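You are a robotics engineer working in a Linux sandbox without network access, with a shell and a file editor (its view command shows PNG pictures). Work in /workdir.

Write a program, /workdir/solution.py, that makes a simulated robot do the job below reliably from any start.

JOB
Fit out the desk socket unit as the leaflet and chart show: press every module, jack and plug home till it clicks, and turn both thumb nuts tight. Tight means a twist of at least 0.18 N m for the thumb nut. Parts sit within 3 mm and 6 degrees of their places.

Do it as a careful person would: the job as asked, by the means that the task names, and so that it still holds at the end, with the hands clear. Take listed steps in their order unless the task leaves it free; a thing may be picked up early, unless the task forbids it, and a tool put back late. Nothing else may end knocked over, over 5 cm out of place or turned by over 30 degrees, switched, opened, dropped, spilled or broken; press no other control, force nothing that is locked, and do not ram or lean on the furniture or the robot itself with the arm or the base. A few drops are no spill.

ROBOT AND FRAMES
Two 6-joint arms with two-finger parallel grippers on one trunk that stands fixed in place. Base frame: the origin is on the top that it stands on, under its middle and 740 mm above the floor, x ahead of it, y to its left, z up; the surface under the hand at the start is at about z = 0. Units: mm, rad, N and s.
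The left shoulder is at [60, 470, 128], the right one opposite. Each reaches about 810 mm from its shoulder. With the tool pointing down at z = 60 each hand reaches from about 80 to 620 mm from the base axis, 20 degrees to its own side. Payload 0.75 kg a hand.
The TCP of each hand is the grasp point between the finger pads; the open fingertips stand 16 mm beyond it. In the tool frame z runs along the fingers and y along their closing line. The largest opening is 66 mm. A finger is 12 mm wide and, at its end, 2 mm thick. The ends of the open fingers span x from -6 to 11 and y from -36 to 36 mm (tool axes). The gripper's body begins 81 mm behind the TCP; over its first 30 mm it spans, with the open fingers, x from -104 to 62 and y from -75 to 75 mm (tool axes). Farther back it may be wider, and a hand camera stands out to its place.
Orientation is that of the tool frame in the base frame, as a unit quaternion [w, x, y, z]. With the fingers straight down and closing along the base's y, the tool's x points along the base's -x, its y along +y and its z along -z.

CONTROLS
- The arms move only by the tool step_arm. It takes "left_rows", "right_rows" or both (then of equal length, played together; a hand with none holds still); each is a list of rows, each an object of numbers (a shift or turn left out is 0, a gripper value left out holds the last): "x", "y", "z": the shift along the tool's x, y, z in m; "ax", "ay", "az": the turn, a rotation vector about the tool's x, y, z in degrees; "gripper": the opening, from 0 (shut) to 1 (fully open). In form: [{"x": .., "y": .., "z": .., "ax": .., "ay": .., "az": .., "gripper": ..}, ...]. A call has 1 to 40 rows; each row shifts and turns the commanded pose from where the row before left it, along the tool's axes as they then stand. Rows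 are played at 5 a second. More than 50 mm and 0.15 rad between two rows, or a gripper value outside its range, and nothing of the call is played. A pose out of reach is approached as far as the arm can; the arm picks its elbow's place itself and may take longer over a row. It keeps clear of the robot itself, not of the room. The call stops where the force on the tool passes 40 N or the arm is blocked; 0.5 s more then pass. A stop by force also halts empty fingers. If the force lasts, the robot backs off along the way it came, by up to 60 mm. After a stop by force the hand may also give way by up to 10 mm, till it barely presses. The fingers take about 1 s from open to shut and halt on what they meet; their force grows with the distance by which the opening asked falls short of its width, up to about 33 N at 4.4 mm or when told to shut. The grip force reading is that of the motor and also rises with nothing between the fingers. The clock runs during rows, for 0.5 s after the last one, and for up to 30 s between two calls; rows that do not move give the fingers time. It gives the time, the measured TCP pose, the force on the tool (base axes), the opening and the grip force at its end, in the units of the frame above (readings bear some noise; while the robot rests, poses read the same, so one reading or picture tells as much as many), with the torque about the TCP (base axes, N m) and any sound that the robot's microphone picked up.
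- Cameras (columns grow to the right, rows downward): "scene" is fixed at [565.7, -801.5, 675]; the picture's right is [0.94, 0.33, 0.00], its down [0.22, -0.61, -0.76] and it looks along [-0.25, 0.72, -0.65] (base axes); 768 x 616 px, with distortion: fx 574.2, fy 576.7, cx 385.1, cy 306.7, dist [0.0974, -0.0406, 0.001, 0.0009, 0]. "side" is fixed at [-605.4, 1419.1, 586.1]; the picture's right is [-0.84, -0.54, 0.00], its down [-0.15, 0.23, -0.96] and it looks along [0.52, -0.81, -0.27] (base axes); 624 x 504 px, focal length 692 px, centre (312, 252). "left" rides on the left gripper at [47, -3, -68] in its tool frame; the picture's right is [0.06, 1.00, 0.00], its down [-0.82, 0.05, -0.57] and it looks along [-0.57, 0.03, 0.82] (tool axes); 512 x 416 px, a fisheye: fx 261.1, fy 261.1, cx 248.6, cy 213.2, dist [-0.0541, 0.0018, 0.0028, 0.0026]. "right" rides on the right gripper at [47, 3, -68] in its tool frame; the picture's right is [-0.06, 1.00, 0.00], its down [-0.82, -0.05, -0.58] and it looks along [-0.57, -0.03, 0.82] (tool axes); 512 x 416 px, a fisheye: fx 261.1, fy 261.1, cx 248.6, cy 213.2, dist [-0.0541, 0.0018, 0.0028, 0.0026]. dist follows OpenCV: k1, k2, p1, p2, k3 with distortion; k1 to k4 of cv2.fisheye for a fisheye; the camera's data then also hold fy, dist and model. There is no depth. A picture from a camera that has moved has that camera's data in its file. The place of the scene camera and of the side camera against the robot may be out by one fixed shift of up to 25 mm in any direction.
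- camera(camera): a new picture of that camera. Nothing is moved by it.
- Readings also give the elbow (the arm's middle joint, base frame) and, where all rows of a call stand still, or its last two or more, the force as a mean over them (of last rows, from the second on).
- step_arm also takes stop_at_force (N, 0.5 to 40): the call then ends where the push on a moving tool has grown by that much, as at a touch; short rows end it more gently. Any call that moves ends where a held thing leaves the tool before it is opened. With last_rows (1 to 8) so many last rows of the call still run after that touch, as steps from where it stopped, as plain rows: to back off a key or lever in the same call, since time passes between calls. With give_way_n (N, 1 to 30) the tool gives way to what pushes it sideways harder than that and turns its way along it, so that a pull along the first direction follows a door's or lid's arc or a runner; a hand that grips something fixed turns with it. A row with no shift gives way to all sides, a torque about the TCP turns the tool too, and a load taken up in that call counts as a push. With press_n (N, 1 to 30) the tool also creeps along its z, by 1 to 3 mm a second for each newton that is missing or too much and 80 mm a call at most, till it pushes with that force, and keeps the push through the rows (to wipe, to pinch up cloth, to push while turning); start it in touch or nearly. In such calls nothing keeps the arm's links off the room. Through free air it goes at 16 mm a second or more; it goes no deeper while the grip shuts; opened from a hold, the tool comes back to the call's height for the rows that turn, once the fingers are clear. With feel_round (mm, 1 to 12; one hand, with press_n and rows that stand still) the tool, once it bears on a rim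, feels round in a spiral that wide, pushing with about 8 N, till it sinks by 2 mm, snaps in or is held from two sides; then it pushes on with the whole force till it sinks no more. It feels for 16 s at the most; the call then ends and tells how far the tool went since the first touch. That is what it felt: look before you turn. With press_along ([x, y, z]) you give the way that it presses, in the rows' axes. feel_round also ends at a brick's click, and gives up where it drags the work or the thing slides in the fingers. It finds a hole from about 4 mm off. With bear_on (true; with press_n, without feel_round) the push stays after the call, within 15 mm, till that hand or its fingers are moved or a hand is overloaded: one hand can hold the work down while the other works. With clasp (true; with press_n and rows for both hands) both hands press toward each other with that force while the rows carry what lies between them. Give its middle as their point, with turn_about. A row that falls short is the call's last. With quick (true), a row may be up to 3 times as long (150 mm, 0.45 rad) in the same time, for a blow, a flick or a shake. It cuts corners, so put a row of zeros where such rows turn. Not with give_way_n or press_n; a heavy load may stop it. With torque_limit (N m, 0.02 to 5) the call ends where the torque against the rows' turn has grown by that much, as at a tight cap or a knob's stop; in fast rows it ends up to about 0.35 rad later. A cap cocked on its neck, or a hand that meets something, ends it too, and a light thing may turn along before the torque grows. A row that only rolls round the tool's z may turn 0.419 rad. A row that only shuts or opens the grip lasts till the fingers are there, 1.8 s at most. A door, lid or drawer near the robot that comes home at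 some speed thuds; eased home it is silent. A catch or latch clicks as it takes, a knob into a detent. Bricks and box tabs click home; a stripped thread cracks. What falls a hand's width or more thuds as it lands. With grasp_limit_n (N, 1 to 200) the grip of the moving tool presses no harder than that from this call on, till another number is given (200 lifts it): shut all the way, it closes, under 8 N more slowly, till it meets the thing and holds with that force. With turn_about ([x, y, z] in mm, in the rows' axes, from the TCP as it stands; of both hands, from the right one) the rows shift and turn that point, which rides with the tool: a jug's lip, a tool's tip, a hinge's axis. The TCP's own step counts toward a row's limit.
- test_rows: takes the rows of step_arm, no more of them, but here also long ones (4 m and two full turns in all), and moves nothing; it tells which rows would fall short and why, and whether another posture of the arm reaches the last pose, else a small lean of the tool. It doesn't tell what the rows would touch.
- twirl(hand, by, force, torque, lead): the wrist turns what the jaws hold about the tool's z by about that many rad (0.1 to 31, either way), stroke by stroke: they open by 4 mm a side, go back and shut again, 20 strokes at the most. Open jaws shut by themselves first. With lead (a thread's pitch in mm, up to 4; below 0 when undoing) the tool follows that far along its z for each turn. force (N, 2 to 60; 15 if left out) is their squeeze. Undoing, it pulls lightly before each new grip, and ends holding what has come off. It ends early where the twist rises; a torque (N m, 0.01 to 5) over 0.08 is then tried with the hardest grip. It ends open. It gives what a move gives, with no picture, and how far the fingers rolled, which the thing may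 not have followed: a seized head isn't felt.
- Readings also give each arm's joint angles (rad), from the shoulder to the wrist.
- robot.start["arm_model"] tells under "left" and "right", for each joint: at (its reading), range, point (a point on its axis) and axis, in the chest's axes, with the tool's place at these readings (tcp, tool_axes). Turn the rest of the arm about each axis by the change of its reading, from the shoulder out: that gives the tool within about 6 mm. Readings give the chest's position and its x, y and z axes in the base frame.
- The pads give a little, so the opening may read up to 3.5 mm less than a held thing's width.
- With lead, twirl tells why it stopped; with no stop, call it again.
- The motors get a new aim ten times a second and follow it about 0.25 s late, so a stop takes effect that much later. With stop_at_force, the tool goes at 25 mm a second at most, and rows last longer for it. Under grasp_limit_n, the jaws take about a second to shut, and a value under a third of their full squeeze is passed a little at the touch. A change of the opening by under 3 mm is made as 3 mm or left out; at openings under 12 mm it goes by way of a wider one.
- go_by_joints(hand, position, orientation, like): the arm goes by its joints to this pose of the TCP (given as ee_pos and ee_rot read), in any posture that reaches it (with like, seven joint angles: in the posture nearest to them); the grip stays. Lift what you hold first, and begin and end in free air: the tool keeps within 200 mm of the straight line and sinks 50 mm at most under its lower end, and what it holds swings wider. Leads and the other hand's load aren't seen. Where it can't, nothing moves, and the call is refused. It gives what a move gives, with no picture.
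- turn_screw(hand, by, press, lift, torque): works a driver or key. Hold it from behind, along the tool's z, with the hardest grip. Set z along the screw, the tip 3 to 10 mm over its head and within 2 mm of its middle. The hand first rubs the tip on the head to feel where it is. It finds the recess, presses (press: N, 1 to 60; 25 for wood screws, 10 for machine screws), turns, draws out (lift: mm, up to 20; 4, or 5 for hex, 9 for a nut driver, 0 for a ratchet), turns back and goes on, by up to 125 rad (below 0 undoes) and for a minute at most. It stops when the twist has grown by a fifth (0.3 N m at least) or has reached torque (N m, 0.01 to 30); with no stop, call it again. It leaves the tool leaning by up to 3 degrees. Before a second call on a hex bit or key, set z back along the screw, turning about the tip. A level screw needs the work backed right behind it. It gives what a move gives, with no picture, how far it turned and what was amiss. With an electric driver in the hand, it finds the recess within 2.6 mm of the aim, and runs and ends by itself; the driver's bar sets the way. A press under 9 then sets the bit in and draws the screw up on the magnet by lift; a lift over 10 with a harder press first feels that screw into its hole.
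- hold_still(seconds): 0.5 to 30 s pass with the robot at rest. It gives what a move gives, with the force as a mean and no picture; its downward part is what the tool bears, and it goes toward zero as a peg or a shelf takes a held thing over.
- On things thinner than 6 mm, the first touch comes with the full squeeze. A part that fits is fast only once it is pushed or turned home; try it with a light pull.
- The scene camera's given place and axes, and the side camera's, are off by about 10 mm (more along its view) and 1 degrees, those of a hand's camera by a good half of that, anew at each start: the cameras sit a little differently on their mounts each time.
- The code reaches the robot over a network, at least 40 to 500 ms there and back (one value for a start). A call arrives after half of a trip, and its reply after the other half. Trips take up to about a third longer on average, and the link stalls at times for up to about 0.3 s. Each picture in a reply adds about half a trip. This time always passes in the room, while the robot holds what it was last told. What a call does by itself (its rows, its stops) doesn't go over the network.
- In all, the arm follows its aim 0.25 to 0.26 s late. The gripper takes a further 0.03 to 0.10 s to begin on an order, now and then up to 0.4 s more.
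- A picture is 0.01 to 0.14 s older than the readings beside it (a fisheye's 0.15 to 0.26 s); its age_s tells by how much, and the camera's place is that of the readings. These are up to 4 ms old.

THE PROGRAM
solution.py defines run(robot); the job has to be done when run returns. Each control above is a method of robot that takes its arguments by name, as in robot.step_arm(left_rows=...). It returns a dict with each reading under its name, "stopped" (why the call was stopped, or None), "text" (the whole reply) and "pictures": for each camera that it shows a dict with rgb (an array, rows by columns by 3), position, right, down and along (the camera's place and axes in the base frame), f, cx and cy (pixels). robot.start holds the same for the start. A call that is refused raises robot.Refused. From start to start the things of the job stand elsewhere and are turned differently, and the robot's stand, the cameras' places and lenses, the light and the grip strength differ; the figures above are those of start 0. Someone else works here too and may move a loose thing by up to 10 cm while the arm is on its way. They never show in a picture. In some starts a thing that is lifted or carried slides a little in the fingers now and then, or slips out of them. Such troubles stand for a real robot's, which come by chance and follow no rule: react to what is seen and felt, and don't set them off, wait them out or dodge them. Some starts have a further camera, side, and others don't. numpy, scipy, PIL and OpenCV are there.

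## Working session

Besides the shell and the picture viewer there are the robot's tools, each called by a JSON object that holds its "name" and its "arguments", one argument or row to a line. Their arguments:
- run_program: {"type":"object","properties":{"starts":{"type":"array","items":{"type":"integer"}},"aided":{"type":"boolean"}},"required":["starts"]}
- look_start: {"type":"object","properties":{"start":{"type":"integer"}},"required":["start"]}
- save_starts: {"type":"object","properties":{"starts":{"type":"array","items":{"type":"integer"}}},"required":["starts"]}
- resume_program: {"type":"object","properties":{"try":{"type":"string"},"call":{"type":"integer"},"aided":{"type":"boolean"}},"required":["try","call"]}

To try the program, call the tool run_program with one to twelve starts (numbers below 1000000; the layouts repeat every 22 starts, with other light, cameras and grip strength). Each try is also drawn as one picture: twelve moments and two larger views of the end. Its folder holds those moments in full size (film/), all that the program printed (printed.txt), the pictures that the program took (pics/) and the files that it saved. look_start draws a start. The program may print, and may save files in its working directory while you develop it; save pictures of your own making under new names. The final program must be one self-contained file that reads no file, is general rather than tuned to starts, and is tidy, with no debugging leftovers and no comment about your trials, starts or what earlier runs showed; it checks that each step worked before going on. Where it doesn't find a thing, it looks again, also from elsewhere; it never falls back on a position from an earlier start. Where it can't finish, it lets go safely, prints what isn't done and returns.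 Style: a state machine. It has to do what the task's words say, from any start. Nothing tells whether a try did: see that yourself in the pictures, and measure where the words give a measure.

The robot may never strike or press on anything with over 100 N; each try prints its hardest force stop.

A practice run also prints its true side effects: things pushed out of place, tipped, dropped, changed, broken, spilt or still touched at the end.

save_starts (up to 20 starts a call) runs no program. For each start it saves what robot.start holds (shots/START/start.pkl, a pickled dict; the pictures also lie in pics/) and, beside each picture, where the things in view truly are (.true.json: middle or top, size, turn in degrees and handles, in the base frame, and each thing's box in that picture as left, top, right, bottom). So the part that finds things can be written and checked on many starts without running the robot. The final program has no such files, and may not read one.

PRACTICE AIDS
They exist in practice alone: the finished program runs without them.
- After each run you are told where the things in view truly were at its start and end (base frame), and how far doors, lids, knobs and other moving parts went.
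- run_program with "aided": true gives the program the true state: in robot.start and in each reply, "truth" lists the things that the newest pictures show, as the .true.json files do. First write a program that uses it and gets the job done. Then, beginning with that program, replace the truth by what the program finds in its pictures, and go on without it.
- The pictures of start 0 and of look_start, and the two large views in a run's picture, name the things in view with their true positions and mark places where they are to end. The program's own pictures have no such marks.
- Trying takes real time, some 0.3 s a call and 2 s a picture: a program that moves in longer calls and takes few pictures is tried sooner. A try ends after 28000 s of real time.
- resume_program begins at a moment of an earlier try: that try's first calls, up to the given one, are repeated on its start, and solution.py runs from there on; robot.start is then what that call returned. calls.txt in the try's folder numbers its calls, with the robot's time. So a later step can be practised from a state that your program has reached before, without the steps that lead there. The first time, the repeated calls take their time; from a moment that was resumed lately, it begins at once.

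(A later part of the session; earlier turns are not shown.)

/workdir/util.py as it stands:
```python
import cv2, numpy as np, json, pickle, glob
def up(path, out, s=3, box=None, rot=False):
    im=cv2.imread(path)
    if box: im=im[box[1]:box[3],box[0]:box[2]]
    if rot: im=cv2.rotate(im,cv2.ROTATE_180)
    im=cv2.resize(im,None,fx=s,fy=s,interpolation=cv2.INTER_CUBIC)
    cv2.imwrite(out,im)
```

View /workdir/v/a.png

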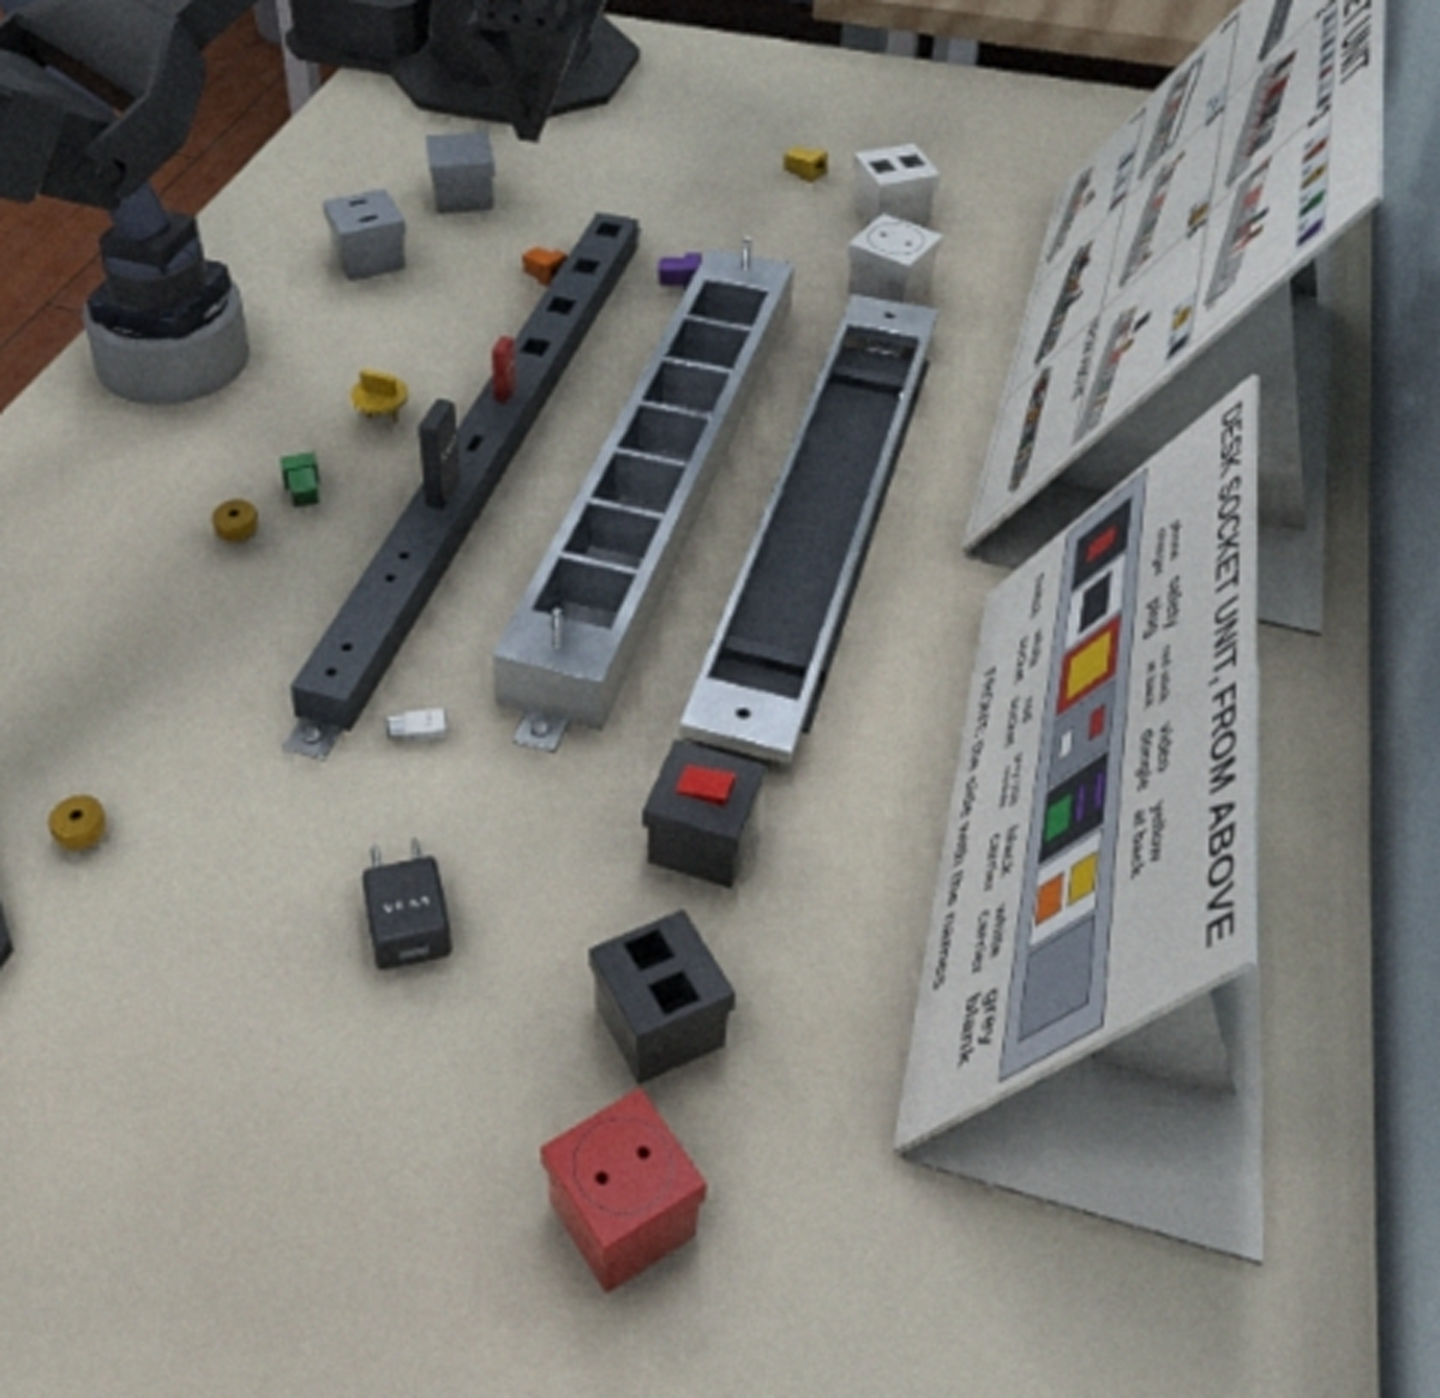

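View /workdir/v/b.png

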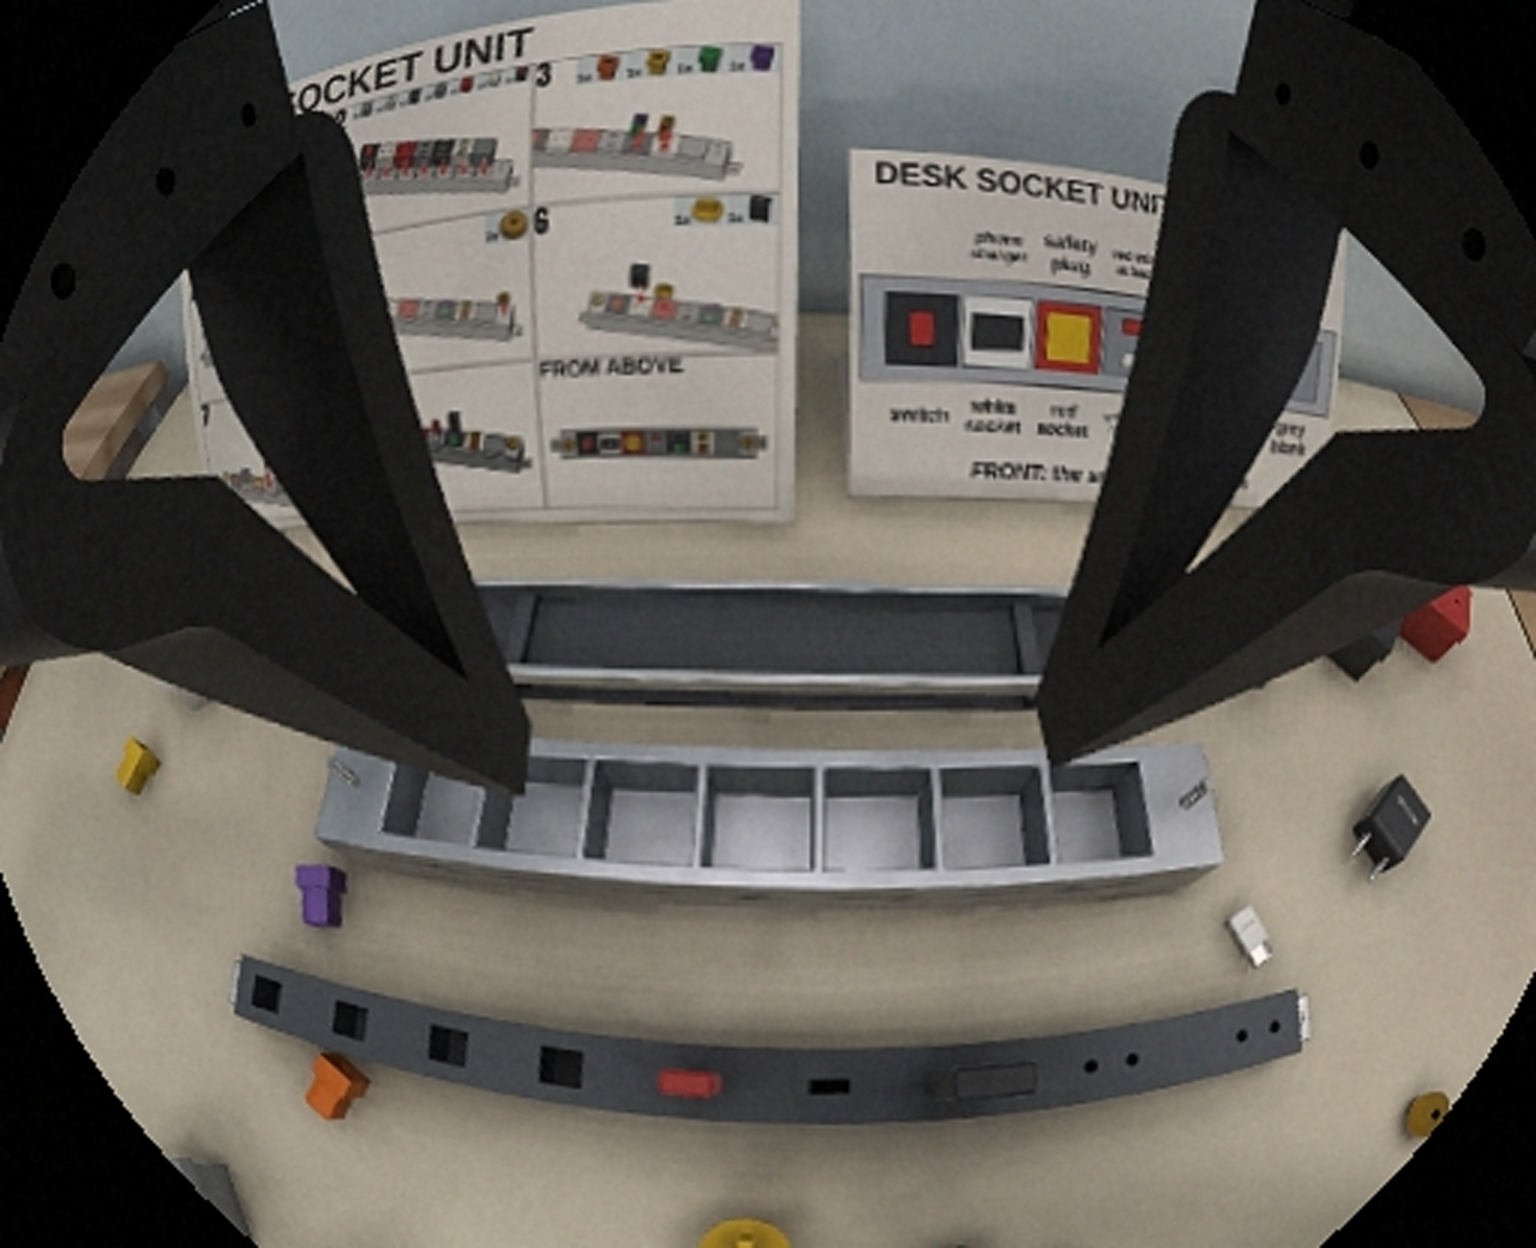

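View /workdir/v/c.png

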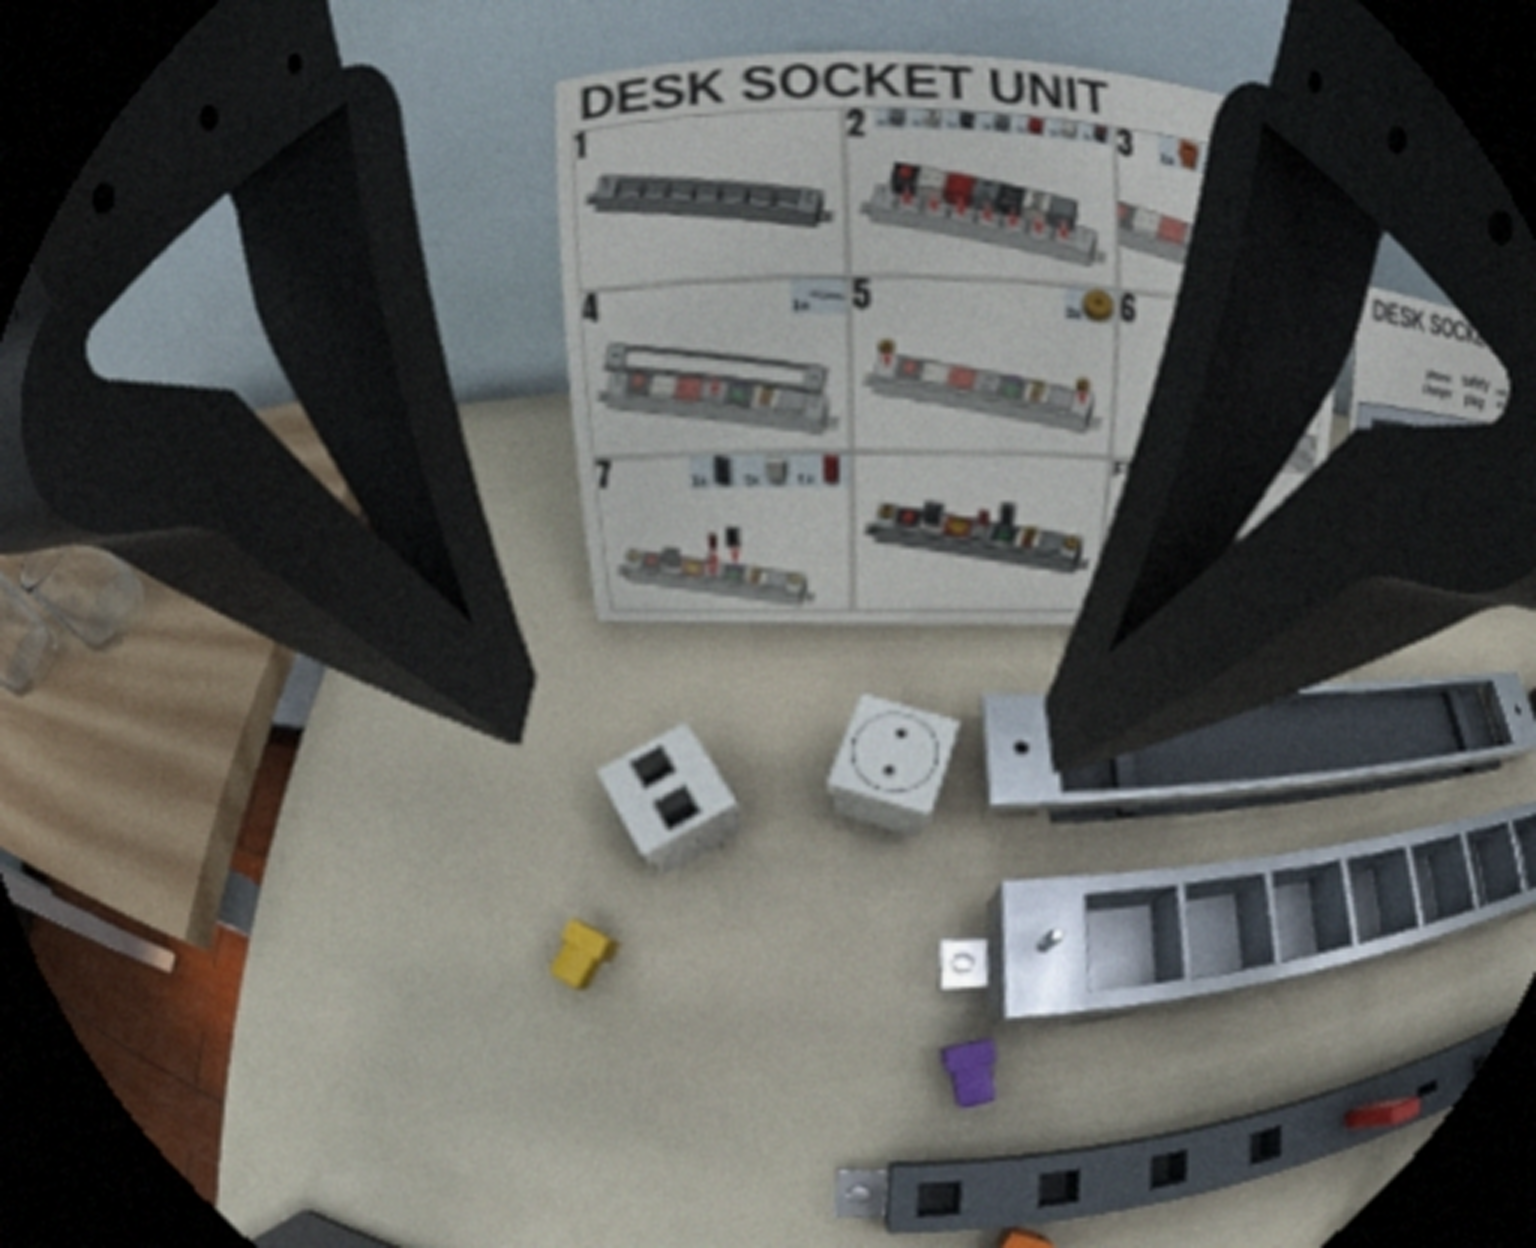

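```bash
cd /workdir; python3 -c "
from util import *
for k in range(0,3):
    ims=[cv2.imread(f'shots/{i}/pics/000_scene.png') for i in range(1+k*6,7+k*6)]
    ims=[cv2.resize(i,(768,616)) for i in ims]
    cv2.imwrite(f'v/m{k}.png',np.vstack([np.hstack(ims[:3]),np.hstack(ims[3:])])[:, :])
for i in range(0,24):
    T={}
    for c in ['scene','left','right','side']:
        try: d=json.load(open(f'shots/{i}/pics/000_{c}.true.json'))
        except: continue
        for t in d['things']: T[(t['name'],tuple(t['centre']))]=t
    print(i,'; '.join(f\"{t['name'].split()[0][:4]}{t['name'].split()[1][:1]} {int(t['centre'][0])},{int(t['centre'][1])},{int(t['centre'][2])} y{int(t['yaw'])}\"+(f\" t{t['tilt']}\" if t['tilt'] else '') for t in T.values()))
"
```

```text
0 topf 445,-15,17 y-90; switm 444,-270,24 y-92; sockm 434,233,21 y162; sockm 464,-457,21 y51; charm 73,151,21 y-139; jackc 453,-371,21 y-135; jackc 415,333,21 y125; blanm 104,253,21 y-152; netwj 339,371,9 y66 t84; videj 292,197,9 y101 t84; netwj 198,174,9 y64 t84; audij 142,-95,9 y-145 t84; memos 235,5,40 y-90; reced 283,-248,4 y116 t90; vided 235,-95,50 y-90; phonc 322,-352,12 y32 t90
1 topf 445,-15,17 y-90; switm 256,-467,24 y-109; sockm 293,339,21 y134; sockm 353,-508,21 y-53; charm 428,439,21 y77; jackc 276,-346,21 y-108; jackc 327,461,21 y166; blanm 423,232,21 y-6; netwj 178,63,9 y136 t84; videj 277,-36,9 y76 t84; netwj 273,150,9 y83 t84; audij 118,223,9 y-25 t84; memos 235,5,40 y-90; reced 347,-101,8 y92 t90; vided 235,-95,50 y-90; phonc 432,-380,12 y113 t90
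2 topf 445,-65,17 y-90; switm 453,-329,24 y98; sockm 128,-15,21 y114; sockm 388,-411,21 y61; charm 375,389,21 y123; jackc 131,-112,21 y145; jackc 280,206,21 y-116; blanm 372,241,21 y-116; netwj 413,170,9 y171 t84; videj 472,182,9 y157 t84; netwj 89,203,9 y144 t84; audij 208,276,9 y131 t84; memos 235,-45,40 y-90; reced 400,-340,4 y-178 t90; vided 235,-145,50 y-90; phonc 282,-15,23 y90 t81
3 topf 445,-65,17 y-90; switm 369,-565,24 y-47; sockm 465,399,21 y112; sockm 307,-375,21 y132; charm 260,279,21 y-81; jackc 77,-275,21 y-177; jackc 357,282,21 y-20; blanm 391,399,21 y88; netwj 308,189,9 y78 t84; videj 136,-102,9 y175 t84; netwj 482,193,9 y168 t84; audij 418,200,9 y-78 t84; memos 235,-45,40 y-90; reced 158,216,4 y-26 t90; vided 235,-145,50 y-90; phonc 292,26,12 y-7 t90
4 topf 395,35,17 y-90; switm 94,-28,24 y169; sockm 263,332,21 y-46; sockm 53,-294,21 y-121; charm 103,174,21 y13; jackc 224,-127,21 y-178; jackc 83,323,21 y105; blanm 340,434,21 y-66; netwj 345,362,9 y125 t84; videj 295,266,11 y176 t100; netwj 393,288,9 y-106 t84; audij 113,-129,9 y-170 t84; memos 185,55,40 y-90; reced 220,-292,4 y131 t90; vided 185,-45,50 y-90; phonc 239,-20,12 y173 t90
5 topf 395,35,17 y-90; switm 107,-59,24 y-38; sockm 13,163,21 y82; sockm 409,-355,21 y-34; charm 395,394,21 y170; jackc 119,-283,21 y68; jackc 293,310,21 y-118; blanm 388,300,21 y1; netwj 442,82,9 y88 t84; videj 52,67,9 y55 t84; netwj 120,168,9 y24 t84; audij 286,78,13 y-178 t84; memos 185,55,40 y-90; reced 159,338,4 y138 t90; vided 185,-45,50 y-90; phonc 344,-300,12 y-179 t90
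6 topf 443,-15,17 y-91; switm 239,-367,24 y-1; sockm 289,299,21 y139; sockm 325,-336,21 y-90; charm 161,350,21 y110; jackc 339,-518,21 y12; jackc 284,-20,21 y-171; blanm 255,451,21 y122; netwj 425,234,9 y96 t84; videj 180,-14,9 y-1 t84; netwj 286,-90,9 y-21 t84; audij 429,401,9 y-51 t84; memos 235,5,40 y-90; reced 386,-30,4 y180 t90; vided 235,-95,50 y-90; phonc 404,-346,12 y-25 t90
7 topf 445,-65,17 y-90; switm 131,-194,24 y153; sockm 234,404,21 y-168; sockm 8,-253,21 y103; charm 350,312,21 y45; jackc 227,-514,21 y-14; jackc 323,201,21 y-155; blanm 212,300,21 y-124; netwj 480,203,9 y21 t84; videj 287,-200,9 y-24 t84; netwj 427,193,9 y73 t84; audij 126,184,9 y47 t84; memos 235,-45,40 y-90; reced 392,-311,4 y129 t90; vided 235,-145,50 y-90; phonc 342,-312,13 y-167 t81
8 topf 445,-15,17 y-90; switm 275,-157,24 y1; sockm 345,360,21 y113; sockm 249,-357,21 y165; charm 153,53,21 y88; jackc 225,-442,21 y94; jackc 123,205,21 y145; blanm 191,339,21 y161; netwj 283,-3,9 y32 t84; videj 133,-32,9 y-136 t84; netwj 334,251,9 y94 t84; audij 205,274,9 y-113 t84; memos 235,5,40 y-90; reced 132,-314,4 y138 t90; vided 235,-95,50 y-90; phonc 321,-397,12 y-173 t90
9 topf 445,-15,17 y-90; switm 501,-368,24 y-7; sockm 426,462,21 y-61; sockm 467,-270,21 y98; charm 286,314,21 y149; jackc 387,-425,21 y-179; jackc 142,159,21 y-179; blanm 429,344,21 y-114; netwj 136,95,9 y-122 t84; videj 205,367,9 y13 t84; netwj 156,-175,9 y-14 t84; audij 378,252,9 y-45 t84; memos 235,5,40 y-90; reced 195,21,4 y-114 t90; vided 235,-95,50 y-90; phonc 126,-286,12 y-135 t90
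10 topf 395,-65,17 y-90; switm 62,-233,24 y56; sockm 408,209,21 y161; sockm 347,-420,21 y-12; charm 307,323,21 y120; jackc 257,-449,21 y-79; jackc 188,330,21 y130; blanm 18,114,21 y-28; netwj 287,218,9 y86 t84; videj 231,90,9 y-86 t84; netwj 230,37,9 y-86 t84; audij 239,-44,9 y158 t84; memos 185,-45,40 y-90; reced 452,-221,4 y-121 t90; vided 185,-145,50 y-90; phonc 371,-339,12 y-90 t90
11 topf 445,-15,17 y-90; switm 222,-453,24 y-139; sockm 316,254,21 y-40; sockm 508,-473,21 y46; charm 350,330,21 y-98; jackc 336,-360,21 y59; jackc 35,183,21 y-27; blanm 471,460,21 y-71; netwj 434,322,9 y81 t84; videj 292,69,9 y-104 t84; netwj 96,343,9 y152 t84; audij 488,237,9 y-172 t84; memos 235,5,40 y-90; reced 390,-49,4 y-19 t90; vided 235,-95,50 y-90; phonc 140,67,12 y-67 t90
12 topf 445,-15,17 y-90; switm 85,-245,24 y37; sockm 247,336,21 y155; sockm 226,-381,21 y-103; charm 386,340,21 y-156; jackc 371,-366,21 y-102; jackc 134,214,21 y94; blanm 456,427,21 y16; netwj 198,93,9 y-28 t84; videj 140,87,9 y-169 t84; netwj 379,250,9 y-50 t84; audij 305,184,9 y-9 t84; memos 235,5,40 y-90; reced 330,-247,5 y-42 t93; vided 235,-95,50 y-90; phonc 126,-73,12 y123 t90
13 topf 445,-15,17 y-90; switm 422,-379,24 y-48; sockm 396,249,21 y-48; sockm 315,-316,21 y-137; charm 42,163,21 y-129; jackc 151,-194,21 y-169; jackc 236,313,21 y-165; blanm 378,457,21 y36; netwj 249,374,9 y134 t84; videj 420,338,9 y-65 t84; netwj 159,-107,9 y-145 t84; audij 299,141,9 y9 t84; memos 235,5,40 y-90; reced 372,-242,4 y-6 t90; vided 235,-95,50 y-90; phonc 85,-87,12 y139 t90
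14 topf 445,-15,17 y-90; switm 303,-496,24 y-64; sockm 391,333,21 y-116; sockm 93,-290,21 y73; charm 71,181,21 y-129; jackc 483,-293,21 y-91; jackc 315,279,21 y-6; blanm 261,375,21 y128; netwj 457,275,9 y54 t84; videj 509,62,9 y-89 t84; netwj 146,205,9 y157 t84; audij 298,29,9 y-83 t84; memos 235,5,40 y-90; reced 174,-269,4 y97 t90; vided 235,-95,50 y-90; phonc 172,-131,12 y-7 t90
15 topf 445,-65,17 y-90; switm 193,-541,24 y-16; sockm 99,16,21 y-129; sockm 301,-392,21 y-8; charm 415,252,21 y61; jackc 401,-373,21 y-2; jackc 300,185,21 y-33; blanm 296,267,21 y120; netwj 289,343,9 y-149 t84; videj 430,190,9 y45 t84; netwj 170,92,9 y28 t84; audij 391,60,9 y-172 t84; memos 235,-45,40 y-90; reced 395,-218,4 y1 t90; vided 235,-145,50 y-90; phonc 314,-505,12 y-62 t90
16 topf 395,35,17 y-90; switm 45,-121,24 y76; sockm 262,481,21 y140; sockm 131,-287,21 y-150; charm 248,359,21 y19; jackc 235,-350,21 y-178; jackc 360,410,21 y-120; blanm 72,304,21 y-164; netwj 108,97,9 y156 t84; videj 251,287,9 y-83 t84; netwj 106,14,9 y112 t84; audij 315,301,9 y-167 t84; memos 185,55,40 y-90; reced 152,188,4 y21 t90; vided 185,-45,50 y-90; phonc 242,25,12 y173 t90
17 topf 445,-15,17 y-90; switm 125,46,24 y24; sockm 217,429,21 y-175; sockm 34,-98,21 y20; charm 406,245,21 y-68; jackc 272,-454,21 y-138; jackc 146,147,21 y-154; blanm 426,325,21 y155; netwj 156,260,9 y-138 t84; videj 389,175,9 y-7 t84; netwj 76,256,9 y-78 t84; audij 279,244,9 y30 t84; memos 235,5,40 y-90; reced 268,-7,4 y34 t90; vided 235,-95,50 y-90; phonc 281,-80,12 y179 t90
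18 topf 445,-15,17 y-90; switm 379,-412,24 y-62; sockm 226,316,21 y-4; sockm 499,-315,21 y-79; charm 330,282,21 y44; jackc 135,-189,21 y105; jackc 169,43,21 y-131; blanm 433,291,21 y56; netwj 150,-94,9 y102 t84; videj 387,174,9 y6 t84; netwj 152,264,9 y93 t84; audij 318,-238,9 y-100 t84; memos 235,5,40 y-90; reced 286,-3,4 y57 t90; vided 235,-95,50 y-90; phonc 282,-350,12 y-107 t90
19 topf 445,-15,17 y-90; switm 209,-433,24 y-150; sockm 112,60,21 y-110; sockm 361,-364,21 y-87; charm 181,192,21 y-82; jackc 300,-436,21 y149; jackc 273,282,21 y101; blanm 401,363,21 y19; netwj 275,-10,9 y63 t84; videj 171,320,9 y-15 t84; netwj 158,-106,9 y161 t84; audij 268,350,9 y22 t84; memos 235,5,40 y-90; reced 488,-248,4 y-63 t90; vided 235,-95,50 y-90; phonc 193,96,12 y-9 t90
20 topf 445,-15,17 y-90; switm 275,-150,24 y86; sockm 156,203,21 y-164; sockm 386,-274,21 y25; charm 381,309,21 y-80; jackc 303,-466,21 y144; jackc 481,265,21 y23; blanm 417,385,21 y126; netwj 266,402,9 y-39 t84; videj 203,-11,9 y155 t84; netwj 266,94,9 y147 t84; audij 277,257,9 y112 t84; memos 235,5,40 y-90; reced 161,3,4 y-131 t90; vided 235,-95,50 y-90; phonc 139,83,12 y-60 t90
21 topf 395,35,17 y-90; switm 246,-412,24 y-90; sockm 88,319,21 y54; sockm 7,-305,21 y167; charm 320,339,21 y-39; jackc 104,-169,21 y-171; jackc 192,398,21 y-110; blanm 276,414,21 y2; netwj 284,271,9 y-105 t84; videj 192,323,9 y159 t84; netwj 122,-84,9 y-98 t84; audij 323,254,9 y111 t84; memos 185,55,40 y-90; reced 130,113,4 y-98 t90; vided 185,-45,50 y-90; phonc 352,-317,12 y-102 t90
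22 topf 445,-15,17 y-90; switm 444,-270,24 y-92; sockm 434,233,21 y162; sockm 465,-457,21 y51; charm 72,151,21 y-139; jackc 453,-371,21 y-135; jackc 415,333,21 y125; blanm 103,253,21 y-152; netwj 339,371,9 y66 t84; videj 292,197,9 y101 t84; netwj 198,174,9 y64 t84; audij 142,-95,9 y-145 t84; memos 235,5,40 y-90; reced 284,-248,4 y116 t90; vided 235,-95,50 y-90; phonc 323,-351,12 y32 t90
23 topf 445,-15,17 y-90; switm 256,-467,24 y-109; sockm 293,339,21 y134; sockm 353,-508,21 y-53; charm 428,439,21 y77; jackc 276,-346,21 y-108; jackc 327,461,21 y166; blanm 423,232,21 y-6; netwj 178,63,9 y136 t84; videj 277,-36,9 y76 t84; netwj 273,150,9 y83 t84; audij 118,223,9 y-25 t84; memos 235,5,40 y-90; reced 347,-101,8 y92 t90; vided 235,-95,50 y-90; phonc 432,-380,12 y113 t90
```

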